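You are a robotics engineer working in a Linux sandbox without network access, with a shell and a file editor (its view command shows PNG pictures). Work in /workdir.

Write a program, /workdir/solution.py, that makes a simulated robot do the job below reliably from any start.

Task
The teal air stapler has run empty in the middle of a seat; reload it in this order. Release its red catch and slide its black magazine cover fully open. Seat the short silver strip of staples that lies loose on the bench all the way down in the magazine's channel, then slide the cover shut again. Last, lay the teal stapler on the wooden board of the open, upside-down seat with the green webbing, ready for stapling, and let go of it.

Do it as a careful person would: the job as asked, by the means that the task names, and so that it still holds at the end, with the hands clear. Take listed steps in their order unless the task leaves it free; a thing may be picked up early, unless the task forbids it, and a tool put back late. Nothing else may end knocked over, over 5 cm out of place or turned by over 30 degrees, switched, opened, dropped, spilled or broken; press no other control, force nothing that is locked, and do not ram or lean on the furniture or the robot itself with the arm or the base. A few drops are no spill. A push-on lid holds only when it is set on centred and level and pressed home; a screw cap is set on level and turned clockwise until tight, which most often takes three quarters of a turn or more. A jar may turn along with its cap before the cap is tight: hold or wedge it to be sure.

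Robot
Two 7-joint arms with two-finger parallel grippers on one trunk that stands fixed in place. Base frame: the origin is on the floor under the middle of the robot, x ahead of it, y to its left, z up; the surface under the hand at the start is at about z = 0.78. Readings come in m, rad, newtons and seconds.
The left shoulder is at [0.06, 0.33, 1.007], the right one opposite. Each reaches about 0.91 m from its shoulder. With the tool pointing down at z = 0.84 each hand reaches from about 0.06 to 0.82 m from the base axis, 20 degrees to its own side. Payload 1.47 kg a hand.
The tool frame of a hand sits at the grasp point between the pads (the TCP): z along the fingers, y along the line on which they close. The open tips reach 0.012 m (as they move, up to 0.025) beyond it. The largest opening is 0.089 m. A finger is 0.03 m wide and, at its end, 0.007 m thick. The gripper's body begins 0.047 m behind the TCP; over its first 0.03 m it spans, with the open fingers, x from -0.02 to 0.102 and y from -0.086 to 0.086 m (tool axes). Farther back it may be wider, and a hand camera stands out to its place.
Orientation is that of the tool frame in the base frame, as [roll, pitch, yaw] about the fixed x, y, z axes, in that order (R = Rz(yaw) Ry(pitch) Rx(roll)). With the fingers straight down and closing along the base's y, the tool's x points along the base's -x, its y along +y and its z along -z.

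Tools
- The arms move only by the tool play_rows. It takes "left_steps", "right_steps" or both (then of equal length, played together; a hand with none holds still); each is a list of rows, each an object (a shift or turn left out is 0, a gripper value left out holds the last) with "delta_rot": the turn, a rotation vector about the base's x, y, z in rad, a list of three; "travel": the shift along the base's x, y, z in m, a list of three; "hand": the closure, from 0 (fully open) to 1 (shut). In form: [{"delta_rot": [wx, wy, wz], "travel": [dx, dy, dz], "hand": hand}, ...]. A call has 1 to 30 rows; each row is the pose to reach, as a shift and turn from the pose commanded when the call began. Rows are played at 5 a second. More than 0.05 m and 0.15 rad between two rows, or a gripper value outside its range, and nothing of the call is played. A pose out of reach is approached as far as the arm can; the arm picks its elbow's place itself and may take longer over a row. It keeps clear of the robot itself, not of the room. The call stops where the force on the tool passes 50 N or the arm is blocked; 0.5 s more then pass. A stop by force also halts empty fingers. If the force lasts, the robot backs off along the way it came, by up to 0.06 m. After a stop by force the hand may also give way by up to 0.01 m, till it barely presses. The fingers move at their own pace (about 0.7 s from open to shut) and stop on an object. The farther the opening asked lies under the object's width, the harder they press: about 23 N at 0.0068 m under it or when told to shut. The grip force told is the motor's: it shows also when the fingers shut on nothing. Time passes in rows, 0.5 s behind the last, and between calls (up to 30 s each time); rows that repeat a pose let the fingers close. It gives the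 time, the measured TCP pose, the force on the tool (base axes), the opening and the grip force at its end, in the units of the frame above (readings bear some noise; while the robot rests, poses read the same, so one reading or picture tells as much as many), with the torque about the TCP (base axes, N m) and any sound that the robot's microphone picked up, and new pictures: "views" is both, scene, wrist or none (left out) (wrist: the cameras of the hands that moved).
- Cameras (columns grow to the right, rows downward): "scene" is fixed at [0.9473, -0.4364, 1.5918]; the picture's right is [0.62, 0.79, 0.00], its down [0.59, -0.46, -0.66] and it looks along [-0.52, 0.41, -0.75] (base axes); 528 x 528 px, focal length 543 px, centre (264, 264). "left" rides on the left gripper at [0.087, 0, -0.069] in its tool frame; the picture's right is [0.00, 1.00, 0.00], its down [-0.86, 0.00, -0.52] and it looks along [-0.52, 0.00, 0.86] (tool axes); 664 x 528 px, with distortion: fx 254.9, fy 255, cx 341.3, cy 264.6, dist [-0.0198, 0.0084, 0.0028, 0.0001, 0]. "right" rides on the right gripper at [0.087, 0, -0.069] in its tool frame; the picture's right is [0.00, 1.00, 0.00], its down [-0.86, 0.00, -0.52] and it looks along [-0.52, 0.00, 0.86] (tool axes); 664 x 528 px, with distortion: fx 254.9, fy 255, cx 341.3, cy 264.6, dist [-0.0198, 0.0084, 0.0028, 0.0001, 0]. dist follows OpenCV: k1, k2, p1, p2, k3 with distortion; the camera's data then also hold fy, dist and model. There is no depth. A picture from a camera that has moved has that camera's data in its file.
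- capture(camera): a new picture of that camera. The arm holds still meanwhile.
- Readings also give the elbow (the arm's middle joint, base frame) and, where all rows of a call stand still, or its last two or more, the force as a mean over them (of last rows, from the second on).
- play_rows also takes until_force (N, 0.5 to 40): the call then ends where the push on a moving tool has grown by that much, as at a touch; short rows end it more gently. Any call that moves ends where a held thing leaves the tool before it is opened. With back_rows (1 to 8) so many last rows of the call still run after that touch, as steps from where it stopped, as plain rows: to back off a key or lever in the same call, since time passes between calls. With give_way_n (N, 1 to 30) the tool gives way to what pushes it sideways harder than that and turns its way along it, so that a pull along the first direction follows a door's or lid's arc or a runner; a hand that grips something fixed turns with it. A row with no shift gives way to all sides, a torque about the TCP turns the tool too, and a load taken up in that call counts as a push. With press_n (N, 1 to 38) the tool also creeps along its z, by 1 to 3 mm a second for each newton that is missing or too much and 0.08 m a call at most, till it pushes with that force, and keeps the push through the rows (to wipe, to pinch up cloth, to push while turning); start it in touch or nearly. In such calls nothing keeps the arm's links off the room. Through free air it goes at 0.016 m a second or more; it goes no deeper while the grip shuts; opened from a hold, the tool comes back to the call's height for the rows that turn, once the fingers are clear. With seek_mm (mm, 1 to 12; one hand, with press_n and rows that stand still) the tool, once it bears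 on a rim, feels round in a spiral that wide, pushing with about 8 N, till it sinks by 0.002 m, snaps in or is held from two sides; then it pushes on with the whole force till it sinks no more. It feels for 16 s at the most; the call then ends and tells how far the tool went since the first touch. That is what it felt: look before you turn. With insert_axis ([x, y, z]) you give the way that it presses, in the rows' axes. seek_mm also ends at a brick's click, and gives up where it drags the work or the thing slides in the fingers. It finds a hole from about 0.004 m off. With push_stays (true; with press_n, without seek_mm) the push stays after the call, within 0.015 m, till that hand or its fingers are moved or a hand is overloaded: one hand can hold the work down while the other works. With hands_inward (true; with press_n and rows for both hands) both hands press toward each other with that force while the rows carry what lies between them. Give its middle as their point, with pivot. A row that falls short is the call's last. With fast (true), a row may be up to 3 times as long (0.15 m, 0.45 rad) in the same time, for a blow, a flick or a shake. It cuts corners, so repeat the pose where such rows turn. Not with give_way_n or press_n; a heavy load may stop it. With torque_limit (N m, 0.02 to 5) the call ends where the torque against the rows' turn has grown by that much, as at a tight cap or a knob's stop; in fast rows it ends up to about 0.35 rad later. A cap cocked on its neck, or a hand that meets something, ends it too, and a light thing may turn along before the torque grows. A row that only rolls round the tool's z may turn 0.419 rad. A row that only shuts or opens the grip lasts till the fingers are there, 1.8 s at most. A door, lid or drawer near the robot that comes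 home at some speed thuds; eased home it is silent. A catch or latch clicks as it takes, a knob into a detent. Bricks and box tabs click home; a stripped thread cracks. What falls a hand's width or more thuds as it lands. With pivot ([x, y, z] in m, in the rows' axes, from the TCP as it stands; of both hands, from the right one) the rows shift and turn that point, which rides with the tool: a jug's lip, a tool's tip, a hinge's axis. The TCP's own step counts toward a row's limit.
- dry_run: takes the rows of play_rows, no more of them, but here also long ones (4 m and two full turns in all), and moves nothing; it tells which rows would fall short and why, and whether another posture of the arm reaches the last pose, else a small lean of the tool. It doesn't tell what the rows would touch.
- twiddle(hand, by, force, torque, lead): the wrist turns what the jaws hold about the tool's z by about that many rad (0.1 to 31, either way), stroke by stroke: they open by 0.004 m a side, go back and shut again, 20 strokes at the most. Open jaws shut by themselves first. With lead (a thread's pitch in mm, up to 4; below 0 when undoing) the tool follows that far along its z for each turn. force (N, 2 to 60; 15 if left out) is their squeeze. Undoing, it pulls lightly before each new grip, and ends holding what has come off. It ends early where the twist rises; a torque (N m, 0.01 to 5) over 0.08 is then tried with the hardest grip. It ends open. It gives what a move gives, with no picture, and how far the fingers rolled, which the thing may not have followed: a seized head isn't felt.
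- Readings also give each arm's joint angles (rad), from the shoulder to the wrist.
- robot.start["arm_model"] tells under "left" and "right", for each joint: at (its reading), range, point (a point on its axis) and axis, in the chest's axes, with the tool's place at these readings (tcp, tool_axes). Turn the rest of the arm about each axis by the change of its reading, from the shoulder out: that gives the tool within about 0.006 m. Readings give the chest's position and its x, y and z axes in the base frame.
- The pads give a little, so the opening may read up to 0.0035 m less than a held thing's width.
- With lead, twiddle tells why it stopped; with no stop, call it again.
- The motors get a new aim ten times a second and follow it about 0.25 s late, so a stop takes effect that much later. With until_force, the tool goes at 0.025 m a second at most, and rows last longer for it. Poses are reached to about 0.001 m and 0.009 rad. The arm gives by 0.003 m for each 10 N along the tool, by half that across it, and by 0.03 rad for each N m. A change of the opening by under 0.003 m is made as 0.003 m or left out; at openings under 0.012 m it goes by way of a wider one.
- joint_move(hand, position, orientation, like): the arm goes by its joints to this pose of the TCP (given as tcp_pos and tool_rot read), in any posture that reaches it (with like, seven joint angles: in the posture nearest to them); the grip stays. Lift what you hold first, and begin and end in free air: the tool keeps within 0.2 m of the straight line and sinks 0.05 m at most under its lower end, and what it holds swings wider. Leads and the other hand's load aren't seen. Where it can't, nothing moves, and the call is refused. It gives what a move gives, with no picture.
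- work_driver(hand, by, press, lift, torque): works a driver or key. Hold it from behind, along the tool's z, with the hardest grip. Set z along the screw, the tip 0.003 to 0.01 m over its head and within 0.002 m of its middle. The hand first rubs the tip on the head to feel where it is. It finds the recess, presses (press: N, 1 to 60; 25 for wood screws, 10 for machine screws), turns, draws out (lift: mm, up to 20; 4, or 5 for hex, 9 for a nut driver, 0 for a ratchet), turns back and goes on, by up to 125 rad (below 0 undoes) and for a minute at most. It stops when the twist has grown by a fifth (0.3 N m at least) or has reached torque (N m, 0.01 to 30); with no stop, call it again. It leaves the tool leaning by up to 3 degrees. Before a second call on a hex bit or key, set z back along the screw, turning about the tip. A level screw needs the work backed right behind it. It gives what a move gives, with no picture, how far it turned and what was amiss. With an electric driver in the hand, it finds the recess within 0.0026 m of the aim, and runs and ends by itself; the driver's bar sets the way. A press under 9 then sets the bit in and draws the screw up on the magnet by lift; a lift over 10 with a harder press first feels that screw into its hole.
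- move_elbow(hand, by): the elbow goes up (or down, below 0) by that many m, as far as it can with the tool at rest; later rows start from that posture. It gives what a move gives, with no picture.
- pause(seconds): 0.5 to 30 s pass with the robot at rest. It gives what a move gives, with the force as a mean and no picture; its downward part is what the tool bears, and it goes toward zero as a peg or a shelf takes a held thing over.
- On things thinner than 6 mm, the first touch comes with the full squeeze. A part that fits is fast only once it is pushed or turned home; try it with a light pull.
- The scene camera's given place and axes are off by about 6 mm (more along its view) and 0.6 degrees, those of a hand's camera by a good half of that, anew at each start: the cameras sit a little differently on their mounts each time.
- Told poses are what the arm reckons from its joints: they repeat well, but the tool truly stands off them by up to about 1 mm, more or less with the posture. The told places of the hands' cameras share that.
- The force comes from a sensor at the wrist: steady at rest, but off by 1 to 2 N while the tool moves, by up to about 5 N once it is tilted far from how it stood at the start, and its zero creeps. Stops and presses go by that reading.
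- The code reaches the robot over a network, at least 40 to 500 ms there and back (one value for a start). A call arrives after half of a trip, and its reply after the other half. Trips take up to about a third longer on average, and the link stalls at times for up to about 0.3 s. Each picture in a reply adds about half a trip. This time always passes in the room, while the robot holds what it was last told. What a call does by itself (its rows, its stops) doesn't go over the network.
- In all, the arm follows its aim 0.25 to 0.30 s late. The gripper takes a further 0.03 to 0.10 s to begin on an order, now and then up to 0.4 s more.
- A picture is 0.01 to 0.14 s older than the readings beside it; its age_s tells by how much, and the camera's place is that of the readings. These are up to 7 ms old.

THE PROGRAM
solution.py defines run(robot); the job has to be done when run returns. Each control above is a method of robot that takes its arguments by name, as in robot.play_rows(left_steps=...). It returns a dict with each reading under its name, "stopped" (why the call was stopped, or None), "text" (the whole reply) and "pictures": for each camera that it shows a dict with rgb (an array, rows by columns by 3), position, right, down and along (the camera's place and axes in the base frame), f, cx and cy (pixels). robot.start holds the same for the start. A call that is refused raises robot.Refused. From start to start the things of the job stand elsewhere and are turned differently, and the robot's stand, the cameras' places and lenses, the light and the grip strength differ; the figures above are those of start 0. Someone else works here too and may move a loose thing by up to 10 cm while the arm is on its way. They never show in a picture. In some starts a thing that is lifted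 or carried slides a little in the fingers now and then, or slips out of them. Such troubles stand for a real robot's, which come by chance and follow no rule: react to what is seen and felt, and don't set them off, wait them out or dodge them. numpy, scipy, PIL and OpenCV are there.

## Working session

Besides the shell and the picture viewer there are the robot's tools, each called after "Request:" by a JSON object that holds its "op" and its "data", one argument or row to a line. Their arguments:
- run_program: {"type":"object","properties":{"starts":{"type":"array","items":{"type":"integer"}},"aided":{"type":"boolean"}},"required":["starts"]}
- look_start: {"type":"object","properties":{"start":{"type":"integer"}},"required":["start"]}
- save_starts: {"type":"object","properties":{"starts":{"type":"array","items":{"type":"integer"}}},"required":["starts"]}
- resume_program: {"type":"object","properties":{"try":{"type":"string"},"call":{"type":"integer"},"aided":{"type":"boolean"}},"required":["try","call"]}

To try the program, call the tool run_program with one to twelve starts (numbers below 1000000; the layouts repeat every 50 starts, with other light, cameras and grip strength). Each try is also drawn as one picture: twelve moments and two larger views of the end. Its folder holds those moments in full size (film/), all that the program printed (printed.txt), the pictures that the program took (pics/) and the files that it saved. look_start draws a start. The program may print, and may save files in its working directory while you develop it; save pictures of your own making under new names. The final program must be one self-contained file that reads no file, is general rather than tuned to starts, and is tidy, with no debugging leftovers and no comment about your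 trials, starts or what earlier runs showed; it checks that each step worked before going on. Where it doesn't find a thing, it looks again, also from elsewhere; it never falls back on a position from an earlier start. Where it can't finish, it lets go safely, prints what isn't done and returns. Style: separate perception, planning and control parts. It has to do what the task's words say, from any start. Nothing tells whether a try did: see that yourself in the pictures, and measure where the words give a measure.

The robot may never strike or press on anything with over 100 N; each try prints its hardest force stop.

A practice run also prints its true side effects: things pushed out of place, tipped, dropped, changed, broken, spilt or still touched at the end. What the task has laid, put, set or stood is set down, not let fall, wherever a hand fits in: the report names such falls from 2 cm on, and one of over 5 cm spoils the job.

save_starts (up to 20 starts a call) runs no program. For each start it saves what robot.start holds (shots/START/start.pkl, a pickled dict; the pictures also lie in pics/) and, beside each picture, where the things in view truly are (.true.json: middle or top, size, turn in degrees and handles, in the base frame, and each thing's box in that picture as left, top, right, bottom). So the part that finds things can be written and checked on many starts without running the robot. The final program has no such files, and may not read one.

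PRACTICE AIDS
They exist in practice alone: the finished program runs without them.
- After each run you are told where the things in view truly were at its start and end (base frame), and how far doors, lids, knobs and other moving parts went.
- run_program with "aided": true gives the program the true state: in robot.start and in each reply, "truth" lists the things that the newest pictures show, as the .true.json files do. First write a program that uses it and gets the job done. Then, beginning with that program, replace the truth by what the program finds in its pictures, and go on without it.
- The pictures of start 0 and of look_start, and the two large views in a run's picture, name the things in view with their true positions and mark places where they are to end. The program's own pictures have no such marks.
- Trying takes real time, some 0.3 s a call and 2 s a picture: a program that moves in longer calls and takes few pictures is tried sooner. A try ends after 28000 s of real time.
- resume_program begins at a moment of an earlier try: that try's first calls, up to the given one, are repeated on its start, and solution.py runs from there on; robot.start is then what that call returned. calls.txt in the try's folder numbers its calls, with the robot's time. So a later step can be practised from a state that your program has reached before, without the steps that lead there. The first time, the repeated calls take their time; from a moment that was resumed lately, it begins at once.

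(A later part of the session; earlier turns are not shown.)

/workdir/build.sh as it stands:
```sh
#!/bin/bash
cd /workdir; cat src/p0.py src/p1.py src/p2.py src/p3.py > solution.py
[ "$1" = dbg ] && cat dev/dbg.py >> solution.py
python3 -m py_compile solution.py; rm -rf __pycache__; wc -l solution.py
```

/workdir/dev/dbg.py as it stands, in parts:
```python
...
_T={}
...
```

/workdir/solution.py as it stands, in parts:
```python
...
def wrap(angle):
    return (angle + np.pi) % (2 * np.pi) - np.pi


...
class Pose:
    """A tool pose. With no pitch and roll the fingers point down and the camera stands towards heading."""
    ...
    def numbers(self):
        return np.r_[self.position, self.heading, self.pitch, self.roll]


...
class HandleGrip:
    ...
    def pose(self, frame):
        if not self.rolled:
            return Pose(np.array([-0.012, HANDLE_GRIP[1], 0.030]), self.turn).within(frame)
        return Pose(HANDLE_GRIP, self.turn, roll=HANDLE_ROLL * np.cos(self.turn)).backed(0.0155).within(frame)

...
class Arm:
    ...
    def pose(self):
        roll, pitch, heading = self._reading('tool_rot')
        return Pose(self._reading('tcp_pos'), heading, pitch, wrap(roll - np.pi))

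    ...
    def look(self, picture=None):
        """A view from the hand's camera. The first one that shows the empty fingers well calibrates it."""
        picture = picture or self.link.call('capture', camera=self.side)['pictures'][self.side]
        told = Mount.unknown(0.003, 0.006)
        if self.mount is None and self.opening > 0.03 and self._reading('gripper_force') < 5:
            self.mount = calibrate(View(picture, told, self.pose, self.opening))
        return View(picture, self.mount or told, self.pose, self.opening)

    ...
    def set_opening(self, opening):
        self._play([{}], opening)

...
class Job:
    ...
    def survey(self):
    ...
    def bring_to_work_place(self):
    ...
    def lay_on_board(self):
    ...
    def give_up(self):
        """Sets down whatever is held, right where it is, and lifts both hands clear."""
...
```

```bash
cd /workdir && cat src/p3.py | sed -n 1,330p
```

```text
# ======================================================================================================
# Control: arms and cameras
# ======================================================================================================

TRAVEL_Z = BENCH_Z + 0.18


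class Trouble(Exception):
    """The job can't go on."""


class Link:
    """The robot's calls, with the latest readings."""

    def __init__(self, robot):
        self.robot = robot
        self.readings = dict(robot.start)

    def call(self, name, **arguments):
        try:
            reply = getattr(self.robot, name)(**arguments)
        except self.robot.Refused as refusal:
            raise Trouble(f'{name} was refused: {refusal}')
        self.readings.update(reply)
        return reply

    def scene_view(self, picture=None):
        picture = picture or self.call('capture', camera='scene')['pictures']['scene']
        return View(picture, Mount.unknown(0.006, 0.01))


class Arm:
    """One arm with its gripper and camera. Every move starts from the measured pose."""

    def __init__(self, link, side):
        self.link, self.side = link, side
        self.mount = None
        self.stopped = None

    def _reading(self, name):
        return np.array(self.link.readings[f'{self.side}_{name}'], float)

    @property
    def pose(self):
        roll, pitch, heading = self._reading('tool_rot')
        return Pose(self._reading('tcp_pos'), heading, pitch, wrap(roll - np.pi))

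    @property
    def opening(self):
        return float(self._reading('width'))

    @property
    def tip_z(self):
        """The height of an upright hand's finger tips."""
        return self.pose.position[2] - tip_reach(self.opening)

    @property
    def lift(self):
        """The upward force on the tool."""
        return self._reading('force')[2]

    def holds(self, width, tolerance=0.004):
        return abs(self.opening - width) < tolerance and self._reading('gripper_force') > 5

    def look(self, picture=None):
        """A view from the hand's camera. The first one that shows the empty fingers well calibrates it."""
        picture = picture or self.link.call('capture', camera=self.side)['pictures'][self.side]
        told = Mount.unknown(0.003, 0.006)
        if self.mount is None and self.opening > 0.03 and self._reading('gripper_force') < 5:
            self.mount = calibrate(View(picture, told, self.pose, self.opening))
        return View(picture, self.mount or told, self.pose, self.opening)

    def _rows(self, poses):
        start, rows, last = self.pose, [], np.zeros(3)
        for pose in poses:
            turn = Rotation.from_matrix(pose.axes @ start.axes.T).as_rotvec()
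            other_way = turn * (1 - 2 * np.pi / (np.linalg.norm(turn) + 1e-9))
            last = min(turn, other_way, key=lambda each: np.linalg.norm(each - last))
            rows.append({'travel': (pose.position - start.position).tolist(), 'delta_rot': last.tolist()})
        return rows

    def _steps(self, goals, step, spin):
        poses, last = [], self.pose.numbers()
        for goal in goals:
            change = goal.numbers() - last
            change[3:] = wrap(change[3:])
            count = int(np.ceil(max(np.linalg.norm(change[:3]) / step, abs(change[3:]).sum() / spin, 1e-6)))
            poses += [Pose(at[:3], *at[3:]) for at in last + np.outer(np.arange(1, count + 1) / count, change)]
            last = last + change
        return poses

    def _play(self, rows, opening=None, **options):
        if opening is not None:
            rows = [dict(row, hand=float(np.clip(1 - opening / MAX_OPENING, 0, 1))) for row in rows]
        self.stopped = self.link.call('play_rows', **{f'{self.side}_steps': rows}, **options)['stopped']

    def at(self, goal, distance=0.008):
        pose = self.pose
        return (np.linalg.norm(pose.position - goal.position) < distance
                and Rotation.from_matrix(pose.axes @ goal.axes.T).magnitude() < 0.06)

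    def move(self, *goals, opening=None, speed=0.18, spin=0.65, until_force=None):
        """Goes straight through the goals. True if it got to the last one without a stop."""
        options = {} if until_force is None else {'until_force': float(until_force)}
        poses = self._steps(goals, speed / 5, spin / 5)
        for first in range(0, len(poses), 30):
            self._play(self._rows(poses[first:first + 30]), opening, **options)
            if self.stopped or not self.at(poses[first:first + 30][-1], 0.03):
                return False
        return self.at(goals[-1])

    def settle(self, goal):
        """Moves to a pose close by and takes out what error is left."""
        for _ in range(3):
            if self.at(goal, 0.0005):
                break
            self.move(goal, speed=0.03)

    def feel(self, goal, force, speed=0.012):
        """Creeps towards a goal. True if a touch ended the move."""
        self.move(goal, speed=speed, until_force=force)
        return bool(self.stopped)

    def set_opening(self, opening):
        self._play([{}], opening)

    def press_and_stay(self, force):
        self._play([{}] * 6, press_n=force, push_stays=True)

    def press_and_slide(self, force, shift):
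        self._play([{'travel': (share * shift).tolist()} for share in np.linspace(-0.5, 1, 16).clip(0)], press_n=force)

    def route(self, goal):
        """Way points that lead high over the bench to a goal, turning the way that the wrist allows."""
        start = self.pose
        sense = 1 if self.side == 'left' else -1
        turn = wrap(goal.heading - start.heading)
        unwinding = twist(self.side, goal) - sense * self._reading('joint angles')[6]
        if abs(turn) > 0.3:
            turn += 2 * np.pi * round((unwinding - turn) / (2 * np.pi))
        if abs(turn) < 0.3 and np.linalg.norm((goal.position - start.position)[:2]) < 0.03:
            return [goal]
        first, last = (within_reach(self.side, pose, TRAVEL_Z) for pose in (start, goal))
        middle = (first.numbers() + last.numbers()) / 2
        return [first, Pose(middle[:3], start.heading + turn / 2, *middle[4:]), last, goal]

    def can_follow(self, goals):
        poses = self._steps(goals, 0.5, 1.2)
        reply = self.link.call('dry_run', **{f'{self.side}_steps': self._rows(poses[:30])})
        return f'{self.side} hand would fall short' not in reply

    def travel(self, goal, opening=None):
        """Goes to a pose in free air; where the arm's posture doesn't lead there, it takes another one."""
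        if self.move(*self.route(goal), opening=opening):
            return
        if not self.stopped:
            self.rise()
            high = within_reach(self.side, goal, TRAVEL_Z + 0.05)
            self.link.call('joint_move', hand=self.side, position=high.position.tolist(),
                           orientation=[wrap(np.pi + high.roll), high.pitch, wrap(high.heading)])
            if self.move(goal, opening=opening):
                return
        raise Trouble(f'the {self.side} hand did not get to {goal.position.round(3)} ({self.stopped})')

    def rise(self):
        self.move(within_reach(self.side, self.pose, TRAVEL_Z + 0.05))


# ======================================================================================================
# Control: the job
# ======================================================================================================

ATTEMPTS = 12
PARKED = {'left': Pose(np.array([0.42, 0.40, 1.06]), 0.0),
          'right': Pose(np.array([0.40, -0.44, 1.03]), 0.0)}
VANTAGES = {'left': [Pose(np.array([x, y, 1.1]), -np.pi / 2) for x, y in ((0.5, 0.22), (0.55, 0.05), (0.5, 0.4))],
            'right': [Pose(np.array([x, y, 1.06]), heading) for x, y, heading in (
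                (0.55, -0.3, -np.pi / 2), (0.6, -0.2, 0.0), (0.52, -0.15, np.pi / 2), (0.62, -0.4, 0.0))]}


class Job:
    def __init__(self, robot):
        self.link = Link(robot)
        self.left, self.right = Arm(self.link, 'left'), Arm(self.link, 'right')
        self.seat = self.stapler = self.strip = self.bench = self.place = None

    # Looking ------------------------------------------------------------------------------------------

    def park(self, arm):
        if not arm.at(PARKED[arm.side]):
            arm.travel(PARKED[arm.side])

    def other(self, arm):
        return self.left if arm is self.right else self.right

    def views_around(self, arms):
        """Ever more views: from where the hands are, from the scene camera, then from other places."""
        for arm in arms:
            yield arm.look()
        yield self.link.scene_view()
        for arm in arms:
            self.park(self.other(arm))
            for vantage in VANTAGES[arm.side]:
                arm.travel(vantage)
                yield arm.look()
            self.park(arm)
        yield self.link.scene_view()

    def search(self, name, find, arms, views=()):
        for view in chain(views, self.views_around(arms)):
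            found = find(view)
            if found is not None:
                return found
        raise Trouble(f'the {name} is nowhere to be seen')

    def measure_seat(self):
        x, y, _ = self.seat.origin
        self.left.travel(Pose(np.array([min(x, 0.55), y - 0.07, 1.12]), -np.pi / 2), opening=MAX_OPENING)
        self.seat = self.search('open seat', find_seat, [self.left])

    def search_stapler(self, arm, views=()):
        self.stapler = self.search('stapler', lambda view: find_stapler(view, self.seat), [arm, self.other(arm)], views)

    def survey(self):
        pictures = self.link.readings['pictures']
        views = [self.right.look(pictures['right']), self.left.look(pictures['left'])]
        scene = self.link.scene_view(pictures['scene'])
        self.seat = self.search('open seat', find_seat, [self.left], [views[1], scene])
        self.measure_seat()
        self.park(self.left)
        self.search_stapler(self.right, views + [scene])
        self.strip = next((strip for view in views + [scene] for strip in find_strips(view)), None)
        self.bench = BenchMap(views, self.stapler)
        self.place = plan_work_place(self.bench, self.seat, self.strip)
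        for arm in (self.left, self.right):
            for vantage in VANTAGES[arm.side]:
                if arm.mount is None:
                    self.park(self.other(arm))
                    arm.travel(vantage)
                    arm.look()

    def see_stapler(self, arm):
        """Updates the stapler from one picture. False if it isn't found in it."""
        view = arm.look()
        stapler = follow_stapler(view, self.stapler, self.seat) or find_stapler(view, self.seat)
        self.stapler = stapler or self.stapler
        return stapler is not None

    def inspect(self, arm, pose_for, opening=None):
        """Looks at the stapler from a pose that is relative to it, and follows it if it has been moved."""
        for _ in range(5):
            before = self.stapler
            self.park(self.other(arm))
            arm.travel(within_reach(arm.side, pose_for(before)), opening)
            if not self.see_stapler(arm):
                self.search_stapler(arm)
            elif self.stapler.near(before, 0.012, 0.12):
                return self.stapler
        raise Trouble('the stapler does not stay in place')

    def part_state(self, part):
        """How far the cover or the catch is slid open, from the first of several views that shows it whole."""
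        for along, turn in ((0.0, 0.0), (0.03, 0.0), (0.0, np.pi / 2)):
            stapler = self.inspect(self.right, lambda frame: overlook(frame, turn, along), opening=0.054)
            if getattr(stapler, part) is not None:
                return getattr(stapler, part)
        raise Trouble(f"the stapler's {part} can't be made out")

    # Moving the stapler -------------------------------------------------------------------------------

    def take_stapler(self, arm, grip):
        """Grips the handle. False, with the hand clear again, if the stapler isn't where it was planned for."""
        planned = self.stapler
        self.park(self.other(arm))
        for go, pose_for in ((arm.travel, grip.overlook), (arm.move, lambda frame: grip.pose(frame).backed(0.06))):
            go(within_reach(arm.side, pose_for(self.stapler)), opening=grip.opening)
            if not self.see_stapler(arm):
                arm.rise()
                self.search_stapler(arm)
                return False
            if not self.stapler.near(planned, 0.03, 0.2):
                return False
        goal = grip.pose(self.stapler)
        arm.settle(goal.backed(0.045))
        arm.feel(goal, 5, speed=0.025)
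        if arm.at(goal, 0.004):
            arm.set_opening(0)
            if arm.holds(HANDLE_WIDTH):
                return True
        self.let_go_of_stapler(arm, grip)
        return False

    def let_go_of_stapler(self, arm, grip):
        arm.set_opening(grip.opening)
        arm.move(arm.pose.backed(0.045), speed=0.06)
        arm.move(arm.pose.backed(0.08))

    def set_stapler_down(self, arm, grip, level, unloaded):
        """Lowers the stapler till the hand bears no more than at the force unloaded. False if it has slipped out."""
        frame = grip.frame(arm.pose).level_at(level)
        goal = grip.pose(frame)
        if arm.holds(HANDLE_WIDTH) and arm.pose.position[2] > goal.position[2] + 0.045:
            arm.move(goal.shifted(UP * 0.04), speed=0.06)
        if arm.holds(HANDLE_WIDTH):
            arm.feel(goal.shifted(-UP * 0.015), np.clip(unloaded - arm.lift + 2, 4, 16), speed=0.015)
        if arm.holds(HANDLE_WIDTH):
            self.stapler = Stapler(frame.origin, frame.yaw)
            self.let_go_of_stapler(arm, grip)
            return True
        print('The stapler slipped out of the hand.')
        arm.move(arm.pose.backed(0.05), speed=0.08)
        arm.rise()
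        arm.set_opening(MAX_OPENING)
        self.search_stapler(arm)
        return False

    def shift_stapler(self, grip, route):
        """The right hand carries the stapler just over the bench through the frames of a route."""
        arm = self.right
        if not self.take_stapler(arm, grip):
            return
        unloaded, height = arm.lift, UP * (0.04 if grip.rolled else 0.008)
        arm.move(arm.pose.shifted(height), speed=0.04)
        if arm.holds(HANDLE_WIDTH):
            arm.move(*[grip.pose(frame).shifted(height) for frame in route], speed=0.09, spin=0.55)
        self.set_stapler_down(arm, grip, BENCH_Z, unloaded)

    def at_work_place(self):
        return self.stapler.near(self.place, 0.02, 0.15)
```

```bash
cd /workdir && cat src/p3.py | sed -n 330,620p; cat dev/x_drop.py; cat dev/x_lift.py; cat dev/dbg.py
```

```text
    def bring_to_work_place(self):
        arm = self.right
        for _ in range(ATTEMPTS):
            if self.at_work_place():
                self.inspect(arm, overlook, opening=0.054)
            if self.at_work_place():
                return
            turn = turn_to_work(self.stapler, self.bench.hose_side)
            for grip, route in plan_shifts(self.stapler, self.place, turn, self.seat):
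                way = arm.route(within_reach(arm.side, grip.overlook(self.stapler)))
                if arm.can_follow(way + [grip.pose(frame) for frame in [self.stapler] + route]):
                    self.shift_stapler(grip, route)
                    break
            else:
                self.lift_stapler_to(self.place)
        raise Trouble("the stapler couldn't be brought to a place to work on it")

    def lift_stapler_to(self, goal):
        """The left hand lifts the stapler as high as the seat's rim needs. True if it was then set down at the goal."""
        arm = self.left
        grip = plan_lift_grip(self.stapler, goal)
        if not self.take_stapler(arm, grip):
            return False
        unloaded, (over_start, over_goal) = arm.lift, plan_lift(self.stapler, goal, self.seat)
        arm.move(arm.pose.shifted(UP * 0.04), speed=0.04)
        if arm.holds(HANDLE_WIDTH):
            arm.move(grip.pose(over_start), speed=0.08)
        arrived = (arm.holds(HANDLE_WIDTH) and droop_in_hand(arm.look(), grip.frame(arm.pose)) < MOST_DROOP
                   and arm.move(grip.pose(over_goal), speed=0.12, spin=0.4))
        if not arrived and arm.holds(HANDLE_WIDTH):
            arm.move(grip.pose(self.place.level_at(over_goal.origin[2])), speed=0.1, spin=0.4)
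        return self.set_stapler_down(arm, grip, goal.origin[2] if arrived else BENCH_Z, unloaded) and arrived

    # Catch and cover ----------------------------------------------------------------------------------

    def steady_stapler(self):
        """The left hand presses on the stapler's head, so that it stays put while the right hand works."""
        def on_head(height):
            return tips_at(self.stapler, -0.103, 0.012, height, 0, np.pi)

        self.right.travel(overlook(self.stapler, along=0.13))
        self.left.travel(on_head(0.065), opening=0)
        if not self.left.feel(on_head(0.038), 3) or not self.left.at(on_head(0.046), 0.006):
            self.left.rise()
            return False
        self.left.press_and_stay(18)
        return True

    def push_knob(self, start, end):
        """Shut finger tips go down beside a knob and ease it against its stop; start and end are where they touch."""
        arm, onward = self.right, (end - start) / np.linalg.norm(end - start)

        def pose(point, beyond, height):
            return tips_at(self.stapler, *(point + beyond * onward), height, 0)

        arm.travel(pose(start, -0.005, 0.052), opening=0)
        touched = arm.feel(pose(start, -0.005, 0.028), 3)
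        height = arm.tip_z - BENCH_Z + 0.002
        if touched and height < KNOB_TOP - 0.003:
            arm.move(pose(start, -0.005, height))
            if not arm.feel(pose(end, -0.004, height), 10, speed=0.025):
                arm.feel(pose(end, 0.007, height), 5, speed=0.003)
            arm.move(pose(self.stapler.to_local(arm.pose.position)[:2], -0.008, height + 0.003), speed=0.03)
        arm.move(arm.pose.shifted(UP * 0.025), speed=0.08)

    def work_part(self, part, wanted, plan_push):
        """Pushes the cover or the catch of the steadied stapler till the camera shows it where it is wanted."""
        for _ in range(ATTEMPTS):
            state = self.part_state(part)
            if not self.at_work_place():
                self.bring_to_work_place()
            elif abs(state - wanted) < 0.0012:
                return
            elif part == 'cover' and self.part_state('catch') < 0.7 * CATCH_TRAVEL:
                self.release_catch()
            elif self.steady_stapler():
                self.push_knob(*plan_push(state, wanted))
                self.left.move(self.left.pose.shifted(UP * 0.02), speed=0.05)
        raise Trouble(f"the stapler's {part} stays {state / MM:.0f} mm open")

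    def release_catch(self):
        self.work_part('catch', CATCH_TRAVEL, plan_catch_push)

    def open_cover(self):
        self.work_part('cover', COVER_TRAVEL, plan_cover_push)

    def shut_cover(self):
        self.work_part('cover', 0.0, plan_cover_push)

    # The strip ----------------------------------------------------------------------------------------

    def hover_over_strip(self, turn=0.0):
        """Finds the strip, brings the open right hand over it, and gives the view that confirms it from there."""
        arm, refuted = self.right, []

        def find(view):
            return next((strip for strip in find_strips(view) + find_strips_on(view, self.stapler)
                         if not any(strip.near(other, 0.015) for other in refuted)), None)

        for _ in range(6):
            guess = (self.strip or self.search('strip', find, [arm, self.left])).aligned(STRIP_YAW)
            self.park(self.left)
            arm.travel(within_reach(arm.side, strip_pose(guess, 0.11, turn=turn)), opening=STRIP_OPENING)
            view = arm.look()
            self.strip = follow_strip(view, guess)
            if self.strip is None:
                refuted.append(guess)
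            elif self.strip.near(guess, 0.02):
                return view
        raise Trouble("the strip can't be made out from close by")

    def pick_strip(self):
        """Takes the strip by its ends. Gives how far its middle lies beyond the TCP, or None after a miss."""
        arm = self.right
        self.hover_over_strip()
        arm.travel(strip_pose(self.strip, 0.055))
        arm.feel(strip_pose(self.strip, 0.023), 3, speed=0.025)
        view = arm.look()
        strip = follow_strip(view, self.strip) or self.strip
        strip = fit_strip(view, strip) or strip
        if strip.near(self.strip, 0.012, 0.4):
            arm.settle(strip_pose(strip, arm.tip_z - strip.origin[2] + 0.002))
            arm.feel(strip_pose(strip, -0.006), 3, speed=0.008)
        floor = arm.tip_z
        if floor < self.strip.origin[2] + 0.003:
            arm.move(arm.pose.shifted(UP * 0.0025))
            arm.set_opening(0)
            depth = arm.pose.position[2] - floor - STRIP_SIZE[2] / 2
            if arm.holds(STRIP_SIZE[0], 0.003):
                arm.move(arm.pose.shifted(UP * 0.04), speed=0.05)
            if arm.holds(STRIP_SIZE[0], 0.003):
                return depth
            arm.set_opening(STRIP_OPENING)
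        arm.rise()
        return None

    def free_strip(self):
        """Draws a lost strip sideways under the shut finger tips: it then lies flat, with room to take it."""
        arm, self.strip = self.right, None
        view = self.hover_over_strip(turn=np.pi / 2)
        if self.strip.origin[2] == BENCH_Z:
            on_strip, shift = plan_strip_drag(self.strip, BenchMap([view], self.stapler))
            arm.travel(on_strip.shifted(UP * 0.053), opening=0)
            if arm.feel(on_strip, 3) and arm.tip_z < BENCH_Z + 0.015:
                arm.press_and_slide(3, shift)
            arm.rise()

    def hand_over(self, depth):
        """Passes the strip from the right hand to the left. True if the left then holds it by its wide faces."""
        giver, taker = hand_over_poses(plan_hand_over(self.stapler, self.seat, self.bench), depth)
        self.right.move(*plan_strip_carry(self.right.pose, giver, self.stapler), speed=0.1)
        if self.right.holds(STRIP_SIZE[0], 0.003):
            self.right.settle(giver)
            self.left.travel(taker.backed(0.05), opening=0.024)
            self.left.settle(taker.backed(0.025))
            self.left.feel(taker, 3, speed=0.02)
            if self.left.at(taker, 0.003) and self.right.holds(STRIP_SIZE[0], 0.003):
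                self.left.set_opening(0)
            if self.left.holds(STRIP_SIZE[2], 0.0025) or self.left.holds(STRIP_SIZE[1], 0.0025):
                self.right.set_opening(STRIP_OPENING)
                self.right.move(giver.backed(0.06), speed=0.06)
                self.park(self.right)
                if self.left.holds(STRIP_SIZE[2], 0.0025):
                    return True
                self.put_strip_back(self.left)
                return False
            self.left.set_opening(0.024)
            self.left.move(taker.backed(0.06), speed=0.06)
            self.park(self.left)
        self.put_strip_back(self.right)
        return False

    def put_strip_back(self, arm):
        """Lays down what the hand may still hold of the strip, right below, and lifts the hand away."""
        if arm.opening > 0.003:
            upright = Pose(arm.pose.to_base([0, 0, 0.022]) + UP * 0.022, arm.pose.heading)
            arm.move(upright, speed=0.08)
            arm.feel(replace(upright, position=np.r_[upright.position[:2], BENCH_Z + 0.018]), 3)
            arm.set_opening(arm.opening + 0.014)
        arm.rise()

    def lower_into_channel(self):
        """Lowers the strip into the channel till the finger tips are just above its rim, and lets go."""
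        arm = self.left
        arm.move(channel_pose(self.stapler, CHANNEL_RIM + 0.043), speed=0.1)
        for sideways in (0.0, 0.0, 0.0012, -0.0012, 0.0024, -0.0024):
            before = self.stapler
            arm.move(channel_pose(before, CHANNEL_RIM + 0.028), speed=0.05)
            if not arm.holds(STRIP_SIZE[2], 0.0025):
                return
            if not self.see_stapler(arm) or not self.stapler.near(before, 0.012, 0.12):
                self.open_cover()
                self.park(self.right)
                arm.travel(channel_pose(self.stapler, CHANNEL_RIM + 0.028))
                self.see_stapler(arm)
            bottom = channel_pose(self.stapler, CHANNEL_RIM + 0.0005, sideways)
            arm.settle(channel_pose(self.stapler, CHANNEL_RIM + 0.013, sideways))
            arm.feel(bottom, 6, speed=0.006)
            if arm.at(bottom, 0.0025):
                arm.set_opening(0.014)
                arm.move(arm.pose.shifted(UP * 0.02), speed=0.04)
                return
        raise Trouble("the strip doesn't go into the channel")

    def strip_is_seated(self):
        """Looks for the strip in the channel, presses on it, and feels that it stands no higher than the rim."""
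        arm = self.left
        arm.move(channel_pose(self.stapler, CHANNEL_RIM + 0.06, along=-0.075), opening=0.03)
        view = arm.look()
        self.stapler = follow_stapler(view, self.stapler, self.seat) or self.stapler
        along = strip_in_channel(view, self.stapler)
        if along is None:
            return False
        along = np.clip(along, -0.065, -0.035)
        arm.move(channel_pose(self.stapler, CHANNEL_RIM + 0.015, along=along), opening=0, speed=0.06)
        arm.feel(channel_pose(self.stapler, CHANNEL_RIM - 0.005, along=along), 6, speed=0.008)
        height = arm.tip_z - BENCH_Z
        arm.move(arm.pose.shifted(UP * 0.03), speed=0.06)
        return height < CHANNEL_RIM + 0.002

    def load_strip(self):
        self.right.mount = self.stapler.fit.mount
        for _ in range(ATTEMPTS):
            depth = self.pick_strip()
            if depth is not None and self.hand_over(depth):
                self.lower_into_channel()
                if self.strip_is_seated():
                    return
            print('The strip is not in the channel yet; looking for it again.')
            self.open_cover()
            self.free_strip()
        raise Trouble("the strip couldn't be brought into the channel")

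    # Onto the seat ------------------------------------------------------------------------------------

    def lay_on_board(self):
        self.park(self.right)
        self.measure_seat()
        rest = plan_rest_on_board(self.seat)
        for _ in range(ATTEMPTS):
            laid = self.lift_stapler_to(rest)
            if not self.seat.touches(self.stapler):
                self.shut_cover()
                continue
            stapler = self.inspect(self.left, plan_lift_grip(self.stapler, rest).overlook)
            if (stapler.cover or 0) > 0.003:
                self.lift_stapler_to(self.place)
                self.shut_cover()
            elif laid and stapler.rests_at(rest):
                self.park(self.left)
                return
        raise Trouble("the stapler couldn't be laid on the board")

    def give_up(self):
        """Sets down whatever is held, right where it is, and lifts both hands clear."""
        for arm in (self.left, self.right):
            try:
                if arm.opening > 0.003 and arm.holds(arm.opening):
                    arm.feel(arm.pose.shifted(UP * (BENCH_Z + 0.015 - arm.pose.position[2])), 12, speed=0.02)
                    arm.set_opening(arm.opening + 0.011)
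                arm.move(arm.pose.backed(0.05), speed=0.06)
                arm.rise()
            except Trouble as trouble:
                print(f'The {arm.side} hand could not be withdrawn: {trouble}.')


def run(robot):
    job = Job(robot)
    steps = [('find the things', job.survey),
             ('put the stapler where both hands reach it', job.bring_to_work_place),
             ('release the catch', job.release_catch),
             ('open the cover', job.open_cover),
             ('seat the strip', job.load_strip),
             ('shut the cover', job.shut_cover),
             ('lay the stapler on the board', job.lay_on_board)]
    for index, (name, step) in enumerate(steps):
        try:
            step()
        except (Trouble, ArithmeticError, ValueError, IndexError, cv2.error) as trouble:
            job.give_up()
            print(f'Stopped: {trouble}. Not done: {"; ".join(name for name, _ in steps[index:])}.')
            return
        print(f'Done: {name}.')

# forced losses of the strip; the scenario is picked by the place of the stapler at the start
_cnt={'n':0}
def _drop(arm,w):
    arm.set_opening(w); arm.move(arm.pose.shifted(UP*0.001)); arm.set_opening(0); arm.look()
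    print('   forced drop, strip', _T.get('staple strip'))
_lic=Job.lower_into_channel
def _lic2(self):
    n=_cnt['n']; _cnt['n']+=1
    if n<len(SCEN):
        side,h=SCEN[n]
        self.left.move(channel_pose(self.stapler,CHANNEL_RIM+0.043,side),speed=0.1)
        self.left.move(channel_pose(self.stapler,CHANNEL_RIM+h,side),speed=0.1)
        _drop(self.left,0.016)
    return _lic(self)
Job.lower_into_channel=_lic2
_sv=Job.survey
def _sv2(self):
    global SCEN
    _sv(self)
    k=int(round(_T['air stapler']['yaw']))
    SCEN={11:[(0.06,0.035),(0.025,0.03),(0.008,0.028)], -1:[(0.018,0.035),(0.0,0.04)], -179:[(0.005,0.03),(0.013,0.03),(0.03,0.04)]}[k]
Job.survey=_sv2

def run(robot):
    job=Job(robot); job.survey(); job.bring_to_work_place()
    arm=job.left; grip=HandleGrip(0.0)
    def state():
        arm.look(); t=_T['air stapler']
        loc=(np.array(t['centre'])-arm.pose.position)@arm.pose.axes*1000
        return 'F%.1f T%s %s t%d'%(arm.lift,((arm._reading('torque')-T0)@arm.pose.axes).round(2).tolist(),loc.round().astype(int).tolist(),t['tilt'])
    for x in (-40,-43,-46,-49,-37):
        HANDLE_GRIP[0]=x*MM
        if not job.at_work_place(): job.bring_to_work_place()
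        _so=arm.set_opening; T0=np.zeros(3)
        def so(o):
            if o==0: T0[:]=arm._reading('torque')
            _so(o)
        arm.set_opening=so
        ok=job.take_stapler(arm,grip); arm.set_opening=_so
        if not ok: print(x,'miss'); continue
        o=[str(x),'g%.1f'%arm._reading('gripper_force')]; un=arm.lift
        for dz in (0.04,0.08):
            if arm.holds(HANDLE_WIDTH):
                arm.move(arm.pose.shifted(UP*dz),speed=0.04); o.append(state())
        print(' | '.join(o))
        job.set_stapler_down(arm,grip,BENCH_Z,un)


# ---- development trace
import sys as _sys, pickle as _pk
_T={}
_log=open('trace.txt','w')
def _w(*a): print(*a,file=_log,flush=True)
_call=Link.call
def _traced(self,name,**kw):
    r=_call(self,name,**kw)
    for t in r.get('truth') or []: _T[t['name']]=t
    f=_sys._getframe(1); names=[]
    while f:
        if isinstance(f.f_locals.get('self'),Job): names.append(f.f_code.co_name)
        f=f.f_back
    R=self.readings; side='left' if ('left_steps' in kw or kw.get('camera')=='left' or kw.get('hand')=='left') else 'right'
    if name=='dry_run': _w('   dry',r['text'][:200]); return r
    rot=R[side+'_tool_rot']
    extra=[l[:130] for l in r['text'].split('\n') if not l.startswith(('left_','right_','chest','time','stopped','left joints','right joints','truth','pictures')) and name!='capture']
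    _w('%6.1f'%R['time_s'],names[0] if names else '',name[:4],side[0],R[side+'_tcp_pos'],'h%.0f'%np.degrees(rot[2]),'w%.1f'%(R[side+'_width']*1000),'g%.0f'%R[side+'_gripper_force'],'F',R[side+'_force'],'q',np.round(R[side+'_joint angles'],1).tolist(),(r['stopped'] or '')[:70],extra or '')
    return r
Link.call=_traced
_see=Job.see_stapler
def _see2(self,arm):
    ok=_see(self,arm); s=self.stapler; t=_T.get('air stapler')
    _w('      stapler',ok,s.origin.round(4),'%.1f'%np.degrees(s.yaw),'cover',s.cover and round(s.cover*1000,1),'catch',s.catch and round(s.catch*1000,1),s.fit and (s.fit.matched.tolist(),s.fit.in_sight.tolist()),
       t and ('TRUE',t['centre'],t['yaw'],t['tilt'],_T['magazine cover']['now'],_T['teal stapler catch']['now']))
    return ok
Job.see_stapler=_see2
def _wrapf(name,fmt):
    f=globals()[name]
    def g(*a,**k):
        r=f(*a,**k); _w('      '+name,fmt(r)); return r
    globals()[name]=g
_fr=lambda r: r and (r.origin.round(4).tolist(),round(float(np.degrees(r.yaw)),1))
_wrapf('fit_strip',lambda r:(_fr(r),_T.get('staple strip')and(_T['staple strip']['centre'],_T['staple strip']['yaw'])))
_wrapf('plan_work_place',_fr); _wrapf('plan_rest_on_board',_fr); _wrapf('find_seat',lambda r: r and (_fr(r),r.hole.round(3),r.padded))
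_wrapf('plan_hand_over',lambda r:r.round(3)); _wrapf('strip_in_channel',lambda r:(r,_T.get('staple strip'))); _wrapf('droop_in_hand',lambda r:(np.degrees(r),_T.get('air stapler',{}).get('tilt')))
_wrapf('turn_to_work',np.degrees); _wrapf('calibrate',lambda r:r and (r.offset*1000).round(1))
```

```bash
cd /workdir && cat > dev/x_sdrop.py <<'EOF'

# forced losses of the stapler on its way to the board (the reload is skipped)
_n={'n':0}
_dih=droop_in_hand
def run(robot):
    job=Job(robot); job.survey()
    k=int(round(_T['air stapler']['yaw']))
    job.bring_to_work_place()
    scen={11:[1.0,0.75], -1:[0.85,0.6], -179:[0.5,0.95]}.get(k,[0.9,0.7])
    arm=job.left; mv=arm.move
    def move(*goals,**kw):
        if kw.get('speed')==0.12 and _n['n']<len(scen):
            f=scen[_n['n']]; _n['n']+=1
            a,b=arm.pose.numbers(),goals[0].numbers(); d=b-a; d[3:]=wrap(d[3:]); p=a+f*d
            mv(Pose(p[:3],*p[3:]),**kw); arm.set_opening(0.05); arm.set_opening(0); arm.look()
            t=_T['air stapler']; print('   forced drop',f,t['centre'],t['yaw'],t['tilt'])
            return False
        return mv(*goals,**kw)
    arm.move=move
    try: job.lay_on_board(); print('Done')
    except Trouble as t:
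        job.give_up(); print('Stopped',t)
EOF
./build.sh dbg && cat dev/x_sdrop.py >> solution.py
```

```text
1484 solution.py
```

Request:
{"op": "run_program", "data": {
  "starts": [3,6,15,0],
  "aided": true
}}

```text
start 3: the program ran to its end; ended at 158 s after 108 calls; force stops 0; side effects: stapler was dropped, not set down; picture: runs/029_start3/film.png
truly, at the start (base frame, m): magazine cover middle [0.62, -0.077, 0.813], slid to 0.0 (shut 0.0, open 0.095); staple strip middle [0.71, -0.34, 0.783], turned -28.0 degrees; teal stapler magazine top [0.568, -0.087, 0.797], turned 11.0 degrees; air stapler middle [0.639, -0.125, 0.803], turned 11.0 degrees; board of the open seat top [0.624, 0.308, 0.85], turned -121.0 degrees; loose thread middle [0.519, 0.045, 0.781]; loose thread middle [0.628, 0.0, 0.781]; seat cover edge middle [0.619, 0.31, 0.841], its own corners [[0.555, 0.628, 0.882], [0.301, 0.213, 0.882], [0.69, 0.012, 0.885], [0.919, 0.388, 0.886]], 36% lying open; stapler trigger middle [0.587, -0.119, 0.803], turned to -0.0 degrees (shut 0.0, open 17.0); open seat middle [0.622, 0.305, 0.817], turned -121.0 degrees; seat wadding middle [0.429, 0.421, 0.841], its own corners [[0.505, 0.57, 0.852], [0.331, 0.3, 0.854], [0.331, 0.243, 0.829], [0.543, 0.589, 0.829]], 86% lying open; teal stapler catch middle [0.7, -0.086, 0.816], slid to -0.0 (shut 0.0, open 0.01)
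truly, at the end (base frame, m): magazine cover middle [0.803, 0.267, 0.883], slid to 0.0004 (shut 0.0, open 0.095); staple strip middle [0.71, -0.34, 0.783], turned -28.0 degrees; teal stapler magazine top [0.83, 0.313, 0.867], turned -120.0 degrees; air stapler middle [0.755, 0.285, 0.873], turned -120.0 degrees; board of the open seat top [0.624, 0.308, 0.85], turned -121.0 degrees; seat wadding middle [0.429, 0.421, 0.841], its own corners [[0.505, 0.57, 0.852], [0.331, 0.3, 0.854], [0.331, 0.243, 0.829], [0.543, 0.589, 0.829]], 86% lying open; seat cover edge middle [0.621, 0.313, 0.84], its own corners [[0.555, 0.628, 0.882], [0.299, 0.214, 0.881], [0.692, 0.017, 0.885], [0.919, 0.388, 0.886]], 38% lying open; open seat middle [0.622, 0.305, 0.817], turned -121.0 degrees; teal stapler catch middle [0.743, 0.214, 0.886], slid to 0.0009 (shut 0.0, open 0.01); stapler trigger middle [0.793, 0.32, 0.873], turned to -0.0 degrees (shut 0.0, open 17.0)
truly, parts that move: magazine cover slides from 0 (shut) to 95 (open) mm: 0 at the start, 0 to 0.4 on the way, 0.4 at the end; stapler trigger turns from 0 (shut) to 17 (open) degrees: -0 at the start, -0 to -0 on the way, -0 at the end; teal stapler catch slides from 0 (shut) to 10 (open) mm: -0 at the start, -0 to 0.9 on the way, 0.9 at the end
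   forced drop 1.0 [0.755, 0.277, 0.873] -115.0 0
The stapler slipped out of the hand.
   forced drop 0.75 [0.753, 0.277, 0.873] -117.0 0
The stapler slipped out of the hand.
Done

start 6: the program ran to its end; ended at 142 s after 90 calls; force stops 0; side effects: none; picture: runs/029_start6/film.png
truly, at the start (base frame, m): magazine cover middle [0.599, -0.11, 0.813], slid to 0.0 (shut 0.0, open 0.095); staple strip middle [0.66, -0.34, 0.783], turned -28.0 degrees; teal stapler magazine top [0.546, -0.108, 0.797], turned -1.0 degrees; air stapler middle [0.607, -0.161, 0.803], turned -1.0 degrees; board of the open seat top [0.574, 0.308, 0.85], turned -121.0 degrees; loose thread middle [0.469, 0.045, 0.781]; stapler trigger middle [0.558, -0.144, 0.803], turned to -0.0 degrees (shut 0.0, open 17.0); seat cover edge middle [0.569, 0.31, 0.841], its own corners [[0.505, 0.628, 0.882], [0.251, 0.213, 0.882], [0.64, 0.012, 0.885], [0.869, 0.388, 0.886]], 36% lying open; loose thread middle [0.578, 0.0, 0.781]; open seat middle [0.572, 0.305, 0.817], turned -121.0 degrees; air hose middle [0.473, -0.27, 0.694]; teal stapler catch middle [0.674, -0.135, 0.816], slid to -0.0 (shut 0.0, open 0.01); seat wadding middle [0.379, 0.421, 0.841], its own corners [[0.455, 0.57, 0.852], [0.281, 0.3, 0.854], [0.281, 0.243, 0.829], [0.493, 0.589, 0.829]], 86% lying open; loose thread middle [0.789, -0.247, 0.781]
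truly, at the end (base frame, m): magazine cover middle [0.751, 0.263, 0.883], slid to 0.0004 (shut 0.0, open 0.095); staple strip middle [0.66, -0.34, 0.783], turned -28.0 degrees; teal stapler magazine top [0.778, 0.308, 0.867], turned -121.0 degrees; air stapler middle [0.702, 0.281, 0.873], turned -121.0 degrees; board of the open seat top [0.574, 0.308, 0.85], turned -121.0 degrees; seat wadding middle [0.379, 0.421, 0.841], its own corners [[0.455, 0.57, 0.852], [0.281, 0.3, 0.854], [0.281, 0.243, 0.829], [0.493, 0.589, 0.829]], 87% lying open; seat cover edge middle [0.571, 0.313, 0.84], its own corners [[0.505, 0.628, 0.882], [0.249, 0.214, 0.881], [0.642, 0.016, 0.885], [0.869, 0.388, 0.886]], 38% lying open; open seat middle [0.572, 0.305, 0.817], turned -121.0 degrees; teal stapler catch middle [0.691, 0.21, 0.886], slid to 0.0 (shut 0.0, open 0.01); stapler trigger middle [0.741, 0.316, 0.873], turned to -0.0 degrees (shut 0.0, open 17.0)
truly, parts that move: magazine cover slides from 0 (shut) to 95 (open) mm: 0 at the start, 0 to 0.5 on the way, 0.4 at the end; stapler trigger turns from 0 (shut) to 17 (open) degrees: -0 at the start, -0 to -0 on the way, -0 at the end; teal stapler catch slides from 0 (shut) to 10 (open) mm: -0 at the start, -0 to -0 on the way, 0 at the end
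   forced drop 0.85 [0.668, 0.213, 0.873] -105.0 0
The stapler slipped out of the hand.
   forced drop 0.6 [0.686, 0.244, 0.873] -110.0 0
The stapler slipped out of the hand.
Done

start 15: the program ran to its end; ended at 194 s after 158 calls; force stops 0; side effects: none; picture: runs/029_start15/film.png
truly, at the start (base frame, m): magazine cover middle [0.503, -0.3, 0.813], slid to 0.0 (shut 0.0, open 0.095); staple strip middle [0.66, -0.34, 0.783], turned -28.0 degrees; teal stapler magazine top [0.555, -0.3, 0.797], turned -179.0 degrees; air stapler middle [0.493, -0.249, 0.803], turned -179.0 degrees; board of the open seat top [0.574, 0.308, 0.85], turned -121.0 degrees; teal stapler catch middle [0.426, -0.277, 0.816], slid to -0.0 (shut 0.0, open 0.01); loose thread middle [0.469, 0.045, 0.781]; loose thread middle [0.578, 0.0, 0.781]; stapler trigger middle [0.542, -0.264, 0.803], turned to -0.0 degrees (shut 0.0, open 17.0); seat cover edge middle [0.569, 0.31, 0.841], its own corners [[0.505, 0.628, 0.882], [0.251, 0.213, 0.882], [0.64, 0.012, 0.885], [0.869, 0.388, 0.886]], 36% lying open; open seat middle [0.572, 0.305, 0.817], turned -121.0 degrees; loose thread middle [0.731, -0.463, 0.781]
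truly, at the end (base frame, m): magazine cover middle [0.755, 0.239, 0.883], slid to 0.0003 (shut 0.0, open 0.095); staple strip middle [0.66, -0.34, 0.783], turned -28.0 degrees; teal stapler magazine top [0.782, 0.284, 0.867], turned -121.0 degrees; air stapler middle [0.706, 0.257, 0.873], turned -121.0 degrees; board of the open seat top [0.574, 0.308, 0.85], turned -121.0 degrees; seat cover edge middle [0.568, 0.309, 0.839], its own corners [[0.505, 0.628, 0.882], [0.254, 0.213, 0.882], [0.638, 0.034, 0.877], [0.868, 0.388, 0.886]], 40% lying open; stapler trigger middle [0.745, 0.292, 0.873], turned to -0.0 degrees (shut 0.0, open 17.0); teal stapler catch middle [0.695, 0.186, 0.886], slid to 0.0 (shut 0.0, open 0.01); open seat middle [0.572, 0.305, 0.817], turned -121.0 degrees; seat wadding middle [0.379, 0.421, 0.841], its own corners [[0.455, 0.57, 0.852], [0.281, 0.3, 0.854], [0.281, 0.243, 0.829], [0.492, 0.589, 0.829]], 86% lying open
truly, parts that move: magazine cover slides from 0 (shut) to 95 (open) mm: 0 at the start, 0 to 0.5 on the way, 0.3 at the end; teal stapler catch slides from 0 (shut) to 10 (open) mm: -0 at the start, -0 to -0 on the way, 0 at the end; stapler trigger turns from 0 (shut) to 17 (open) degrees: -0 at the start, -0 to -0 on the way, -0 at the end
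   forced drop 0.5 [0.639, -0.008, 0.846] -103.0 38
The stapler slipped out of the hand.
   forced drop 0.95 [0.706, 0.257, 0.873] -121.0 0
The stapler slipped out of the hand.
Stopped the stapler couldn't be laid on the board

start 0: the program ran to its end; ended at 229 s after 140 calls; force stops 0; side effects: none; picture: runs/029_start0/film.png
truly, at the start (base frame, m): magazine cover middle [0.494, -0.198, 0.813], slid to 0.0 (shut 0.0, open 0.095); staple strip middle [0.61, -0.34, 0.783], turned -28.0 degrees; teal stapler magazine top [0.546, -0.205, 0.797], turned 173.0 degrees; air stapler middle [0.491, -0.146, 0.803], turned 173.0 degrees; board of the open seat top [0.524, 0.308, 0.85], turned -121.0 degrees; loose thread middle [0.419, 0.045, 0.781]; loose thread middle [0.528, 0.0, 0.781]; teal stapler catch middle [0.421, -0.164, 0.816], slid to -0.0 (shut 0.0, open 0.01); stapler trigger middle [0.538, -0.168, 0.803], turned to -0.0 degrees (shut 0.0, open 17.0); seat cover edge middle [0.519, 0.31, 0.841], its own corners [[0.455, 0.628, 0.882], [0.201, 0.213, 0.882], [0.59, 0.012, 0.885], [0.819, 0.388, 0.886]], 36% lying open; open seat middle [0.522, 0.305, 0.817], turned -121.0 degrees; seat wadding middle [0.329, 0.421, 0.841], its own corners [[0.405, 0.57, 0.852], [0.231, 0.3, 0.854], [0.231, 0.243, 0.829], [0.443, 0.589, 0.829]], 86% lying open
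truly, at the end (base frame, m): magazine cover middle [0.677, 0.202, 0.883], slid to 0.0005 (shut 0.0, open 0.095); staple strip middle [0.61, -0.34, 0.783], turned -28.0 degrees; teal stapler magazine top [0.707, 0.246, 0.867], turned -125.0 degrees; air stapler middle [0.63, 0.224, 0.873], turned -125.0 degrees; board of the open seat top [0.524, 0.308, 0.85], turned -121.0 degrees; seat cover edge middle [0.519, 0.31, 0.841], its own corners [[0.455, 0.628, 0.882], [0.201, 0.213, 0.882], [0.588, 0.014, 0.885], [0.819, 0.388, 0.886]], 37% lying open; stapler trigger middle [0.671, 0.256, 0.873], turned to -0.0 degrees (shut 0.0, open 17.0); teal stapler catch middle [0.615, 0.153, 0.886], slid to 0.0 (shut 0.0, open 0.01); open seat middle [0.522, 0.305, 0.817], turned -121.0 degrees; seat wadding middle [0.329, 0.421, 0.841], its own corners [[0.405, 0.57, 0.852], [0.231, 0.3, 0.854], [0.231, 0.243, 0.829], [0.443, 0.589, 0.829]], 86% lying open; seat standing on its edge middle [0.601, -0.832, 1.022], turned -57.0 degrees
truly, parts that move: magazine cover slides from 0 (shut) to 95 (open) mm: 0 at the start, 0 to 0.5 on the way, 0.5 at the end; teal stapler catch slides from 0 (shut) to 10 (open) mm: -0 at the start, -0 to -0 on the way, 0 at the end; stapler trigger turns from 0 (shut) to 17 (open) degrees: -0 at the start, -0 to -0 on the way, -0 at the end
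   forced drop 0.9 [0.63, 0.224, 0.873] -125.0 0
The stapler slipped out of the hand.
Stopped the stapler couldn't be laid on the board
```

```bash
cd /workdir && python3 dev/tr.py 029_start0 60 130 | cut -c1-230
```

```text
== 029_start0
  62.4 measure_seat play l [0.5209, 0.2371, 1.1204] h-90 w88.7 g0 F [0.2, 0.1, 0.2]
      find_seat (([0.5218, 0.3077, 0.85], 59.4), array([0.121, 0.106]), (0,))
      plan_rest_on_board ([0.6543, 0.2815, 0.85], -120.6)
  68.2 take_stapler play l [0.3567, -0.1525, 0.9285] h-91 w47.2 g0 F [-0.7, 0.5, -1.1]
      stapler True [ 0.4513 -0.1795  0.78  ] -90.9 cover 0.1 catch 0.0 ([30, 34, 33, 48], [31, 34, 33, 58]) ('TRUE', [0.451, -0.179, 0.803], -91.0, 0, 0.0, 0.0)
  70.2 take_stapler play l [0.3918, -0.1392, 0.8687] h-91 w47.2 g0 F [-1.3, 0.2, -1.3]
      stapler True [ 0.4512 -0.1796  0.78  ] -91.2 cover None catch 0.0 ([25, 26, 52, 10], [26, 26, 54, 21]) ('TRUE', [0.451, -0.179, 0.803], -91.0, 0, 0.0, 0.0)
  73.1 take_stapler play l [0.3994, -0.138, 0.8548] h-91 w47.2 g0 F [-0.7, 0.6, -0.6]
  74.3 take_stapler play l [0.3988, -0.1389, 0.8563] h-91 w47.2 g0 F [-0.8, 0.4, -0.8]
  75.5 take_stapler play l [0.4007, -0.1387, 0.8552] h-91 w47.2 g0 F [-0.8, 0.5, -0.9]
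  78.3 take_stapler play l [0.4225, -0.1388, 0.8164] h-92 w47.2 g0 F [-1.0, 0.1, -0.9]
  80.2 take_stapler play l [0.4224, -0.1385, 0.8165] h-92 w36.0 g23 F [-1.0, 0.1, -1.0]
  82.3 lift_stapler_to play l [0.4214, -0.1382, 0.8555] h-92 w36.0 g23 F [-1.6, 0.7, -10.0]
  84.9 lift_stapler_to play l [0.4824, -0.1389, 0.9655] h-91 w36.0 g23 F [-1.0, 1.1, -10.5]
      droop_in_hand ((-7.500000000000001), 12)
  91.1 lift_stapler_to play l [0.6332, 0.2833, 0.9667] h-117 w36.0 g23 F [-1.0, 0.3, -10.6]
  93.4 lift_stapler_to play l [0.6333, 0.2841, 0.9668] h-117 w49.7 g0 F [-0.6, 0.8, -0.7]
  94.9 lift_stapler_to play l [0.6334, 0.2841, 0.9672] h-117 w0.0 g17 F [-0.5, 0.8, -0.7]
  97.3 set_stapler_down play l [0.6105, 0.2953, 1.0102] h-117 w0.0 g16 F [-0.7, 0.9, -0.7]
  98.4 set_stapler_down play l [0.6106, 0.2951, 1.01] h-117 w0.0 g17 F [-0.7, 1.0, -0.8]
 100.2 set_stapler_down play l [0.6106, 0.2951, 1.01] h-117 w88.7 g0 F [-0.7, 1.0, -0.8]
 108.1 inspect play l [0.5593, 0.2831, 0.9983] h39 w88.7 g0 F [-0.3, 0.9, -1.0]
 109.9 inspect play l [0.553, 0.2821, 0.9964] h55 w88.7 g0 F [-0.7, 1.3, -1.0]
      stapler True [0.63   0.2219 0.8487] -125.1 cover 0.2 catch -0.3 ([79, 50, 22, 18], [85, 52, 22, 28]) ('TRUE', [0.63, 0.224, 0.873], -125.0, 0, 0.0005, 0.0)
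 112.2 take_stapler play l [0.5548, 0.2824, 0.9967] h55 w46.8 g0 F [-0.7, 1.1, -1.1]
      stapler True [0.6301 0.2222 0.8486] -125.2 cover 0.3 catch None ([81, 52, 16, 16], [87, 53, 16, 28]) ('TRUE', [0.63, 0.224, 0.873], -125.0, 0, 0.0005, 0.0)
 115.1 take_stapler play l [0.6045, 0.2902, 0.9365] h55 w46.4 g0 F [-1.0, 0.8, -0.8]
      stapler False [0.6301 0.2222 0.8486] -125.2 cover 0.3 catch None ([81, 52, 16, 16], [87, 53, 16, 28]) ('TRUE', [0.63, 0.224, 0.873], -125.0, 0, 0.0005, 0.0)
 117.4 take_stapler play l [0.6042, 0.2907, 1.0114] h55 w46.8 g0 F [-0.5, 1.2, -0.7]
 120.2 inspect play l [0.553, 0.2826, 0.9956] h55 w46.8 g0 F [-0.6, 0.9, -1.1]
      stapler True [0.6301 0.2221 0.8485] -125.2 cover 0.1 catch None ([78, 50, 13, 15], [86, 52, 16, 28]) ('TRUE', [0.63, 0.224, 0.873], -125.0, 0, 0.0005, 0.0)
 122.0 take_stapler play l [0.5551, 0.2825, 0.9954] h55 w46.8 g0 F [-0.7, 1.0, -1.0]
      stapler True [0.63   0.2221 0.8486] -125.2 cover 0.2 catch None ([80, 51, 15, 14], [88, 53, 16, 28]) ('TRUE', [0.63, 0.224, 0.873], -125.0, 0, 0.0005, 0.0)
 124.2 take_stapler play l [0.6034, 0.2903, 0.9369] h55 w46.4 g0 F [-0.7, 1.0, -0.9]
      stapler False [0.63   0.2221 0.8486] -125.2 cover 0.2 catch None ([80, 51, 15, 14], [88, 53, 16, 28]) ('TRUE', [0.63, 0.224, 0.873], -125.0, 0, 0.0005, 0.0)
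 126.9 take_stapler play l [0.6035, 0.2904, 1.0094] h55 w46.4 g0 F [-0.9, 1.1, -1.2]
 129.6 inspect play l [0.5534, 0.2822, 0.9971] h55 w46.8 g0 F [-0.5, 1.3, -0.9]
      stapler True [0.63   0.2221 0.8488] -125.2 cover 0.2 catch None ([80, 50, 17, 19], [86, 52, 17, 28]) ('TRUE', [0.63, 0.224, 0.873], -125.0, 0, 0.0005, 0.0)
```

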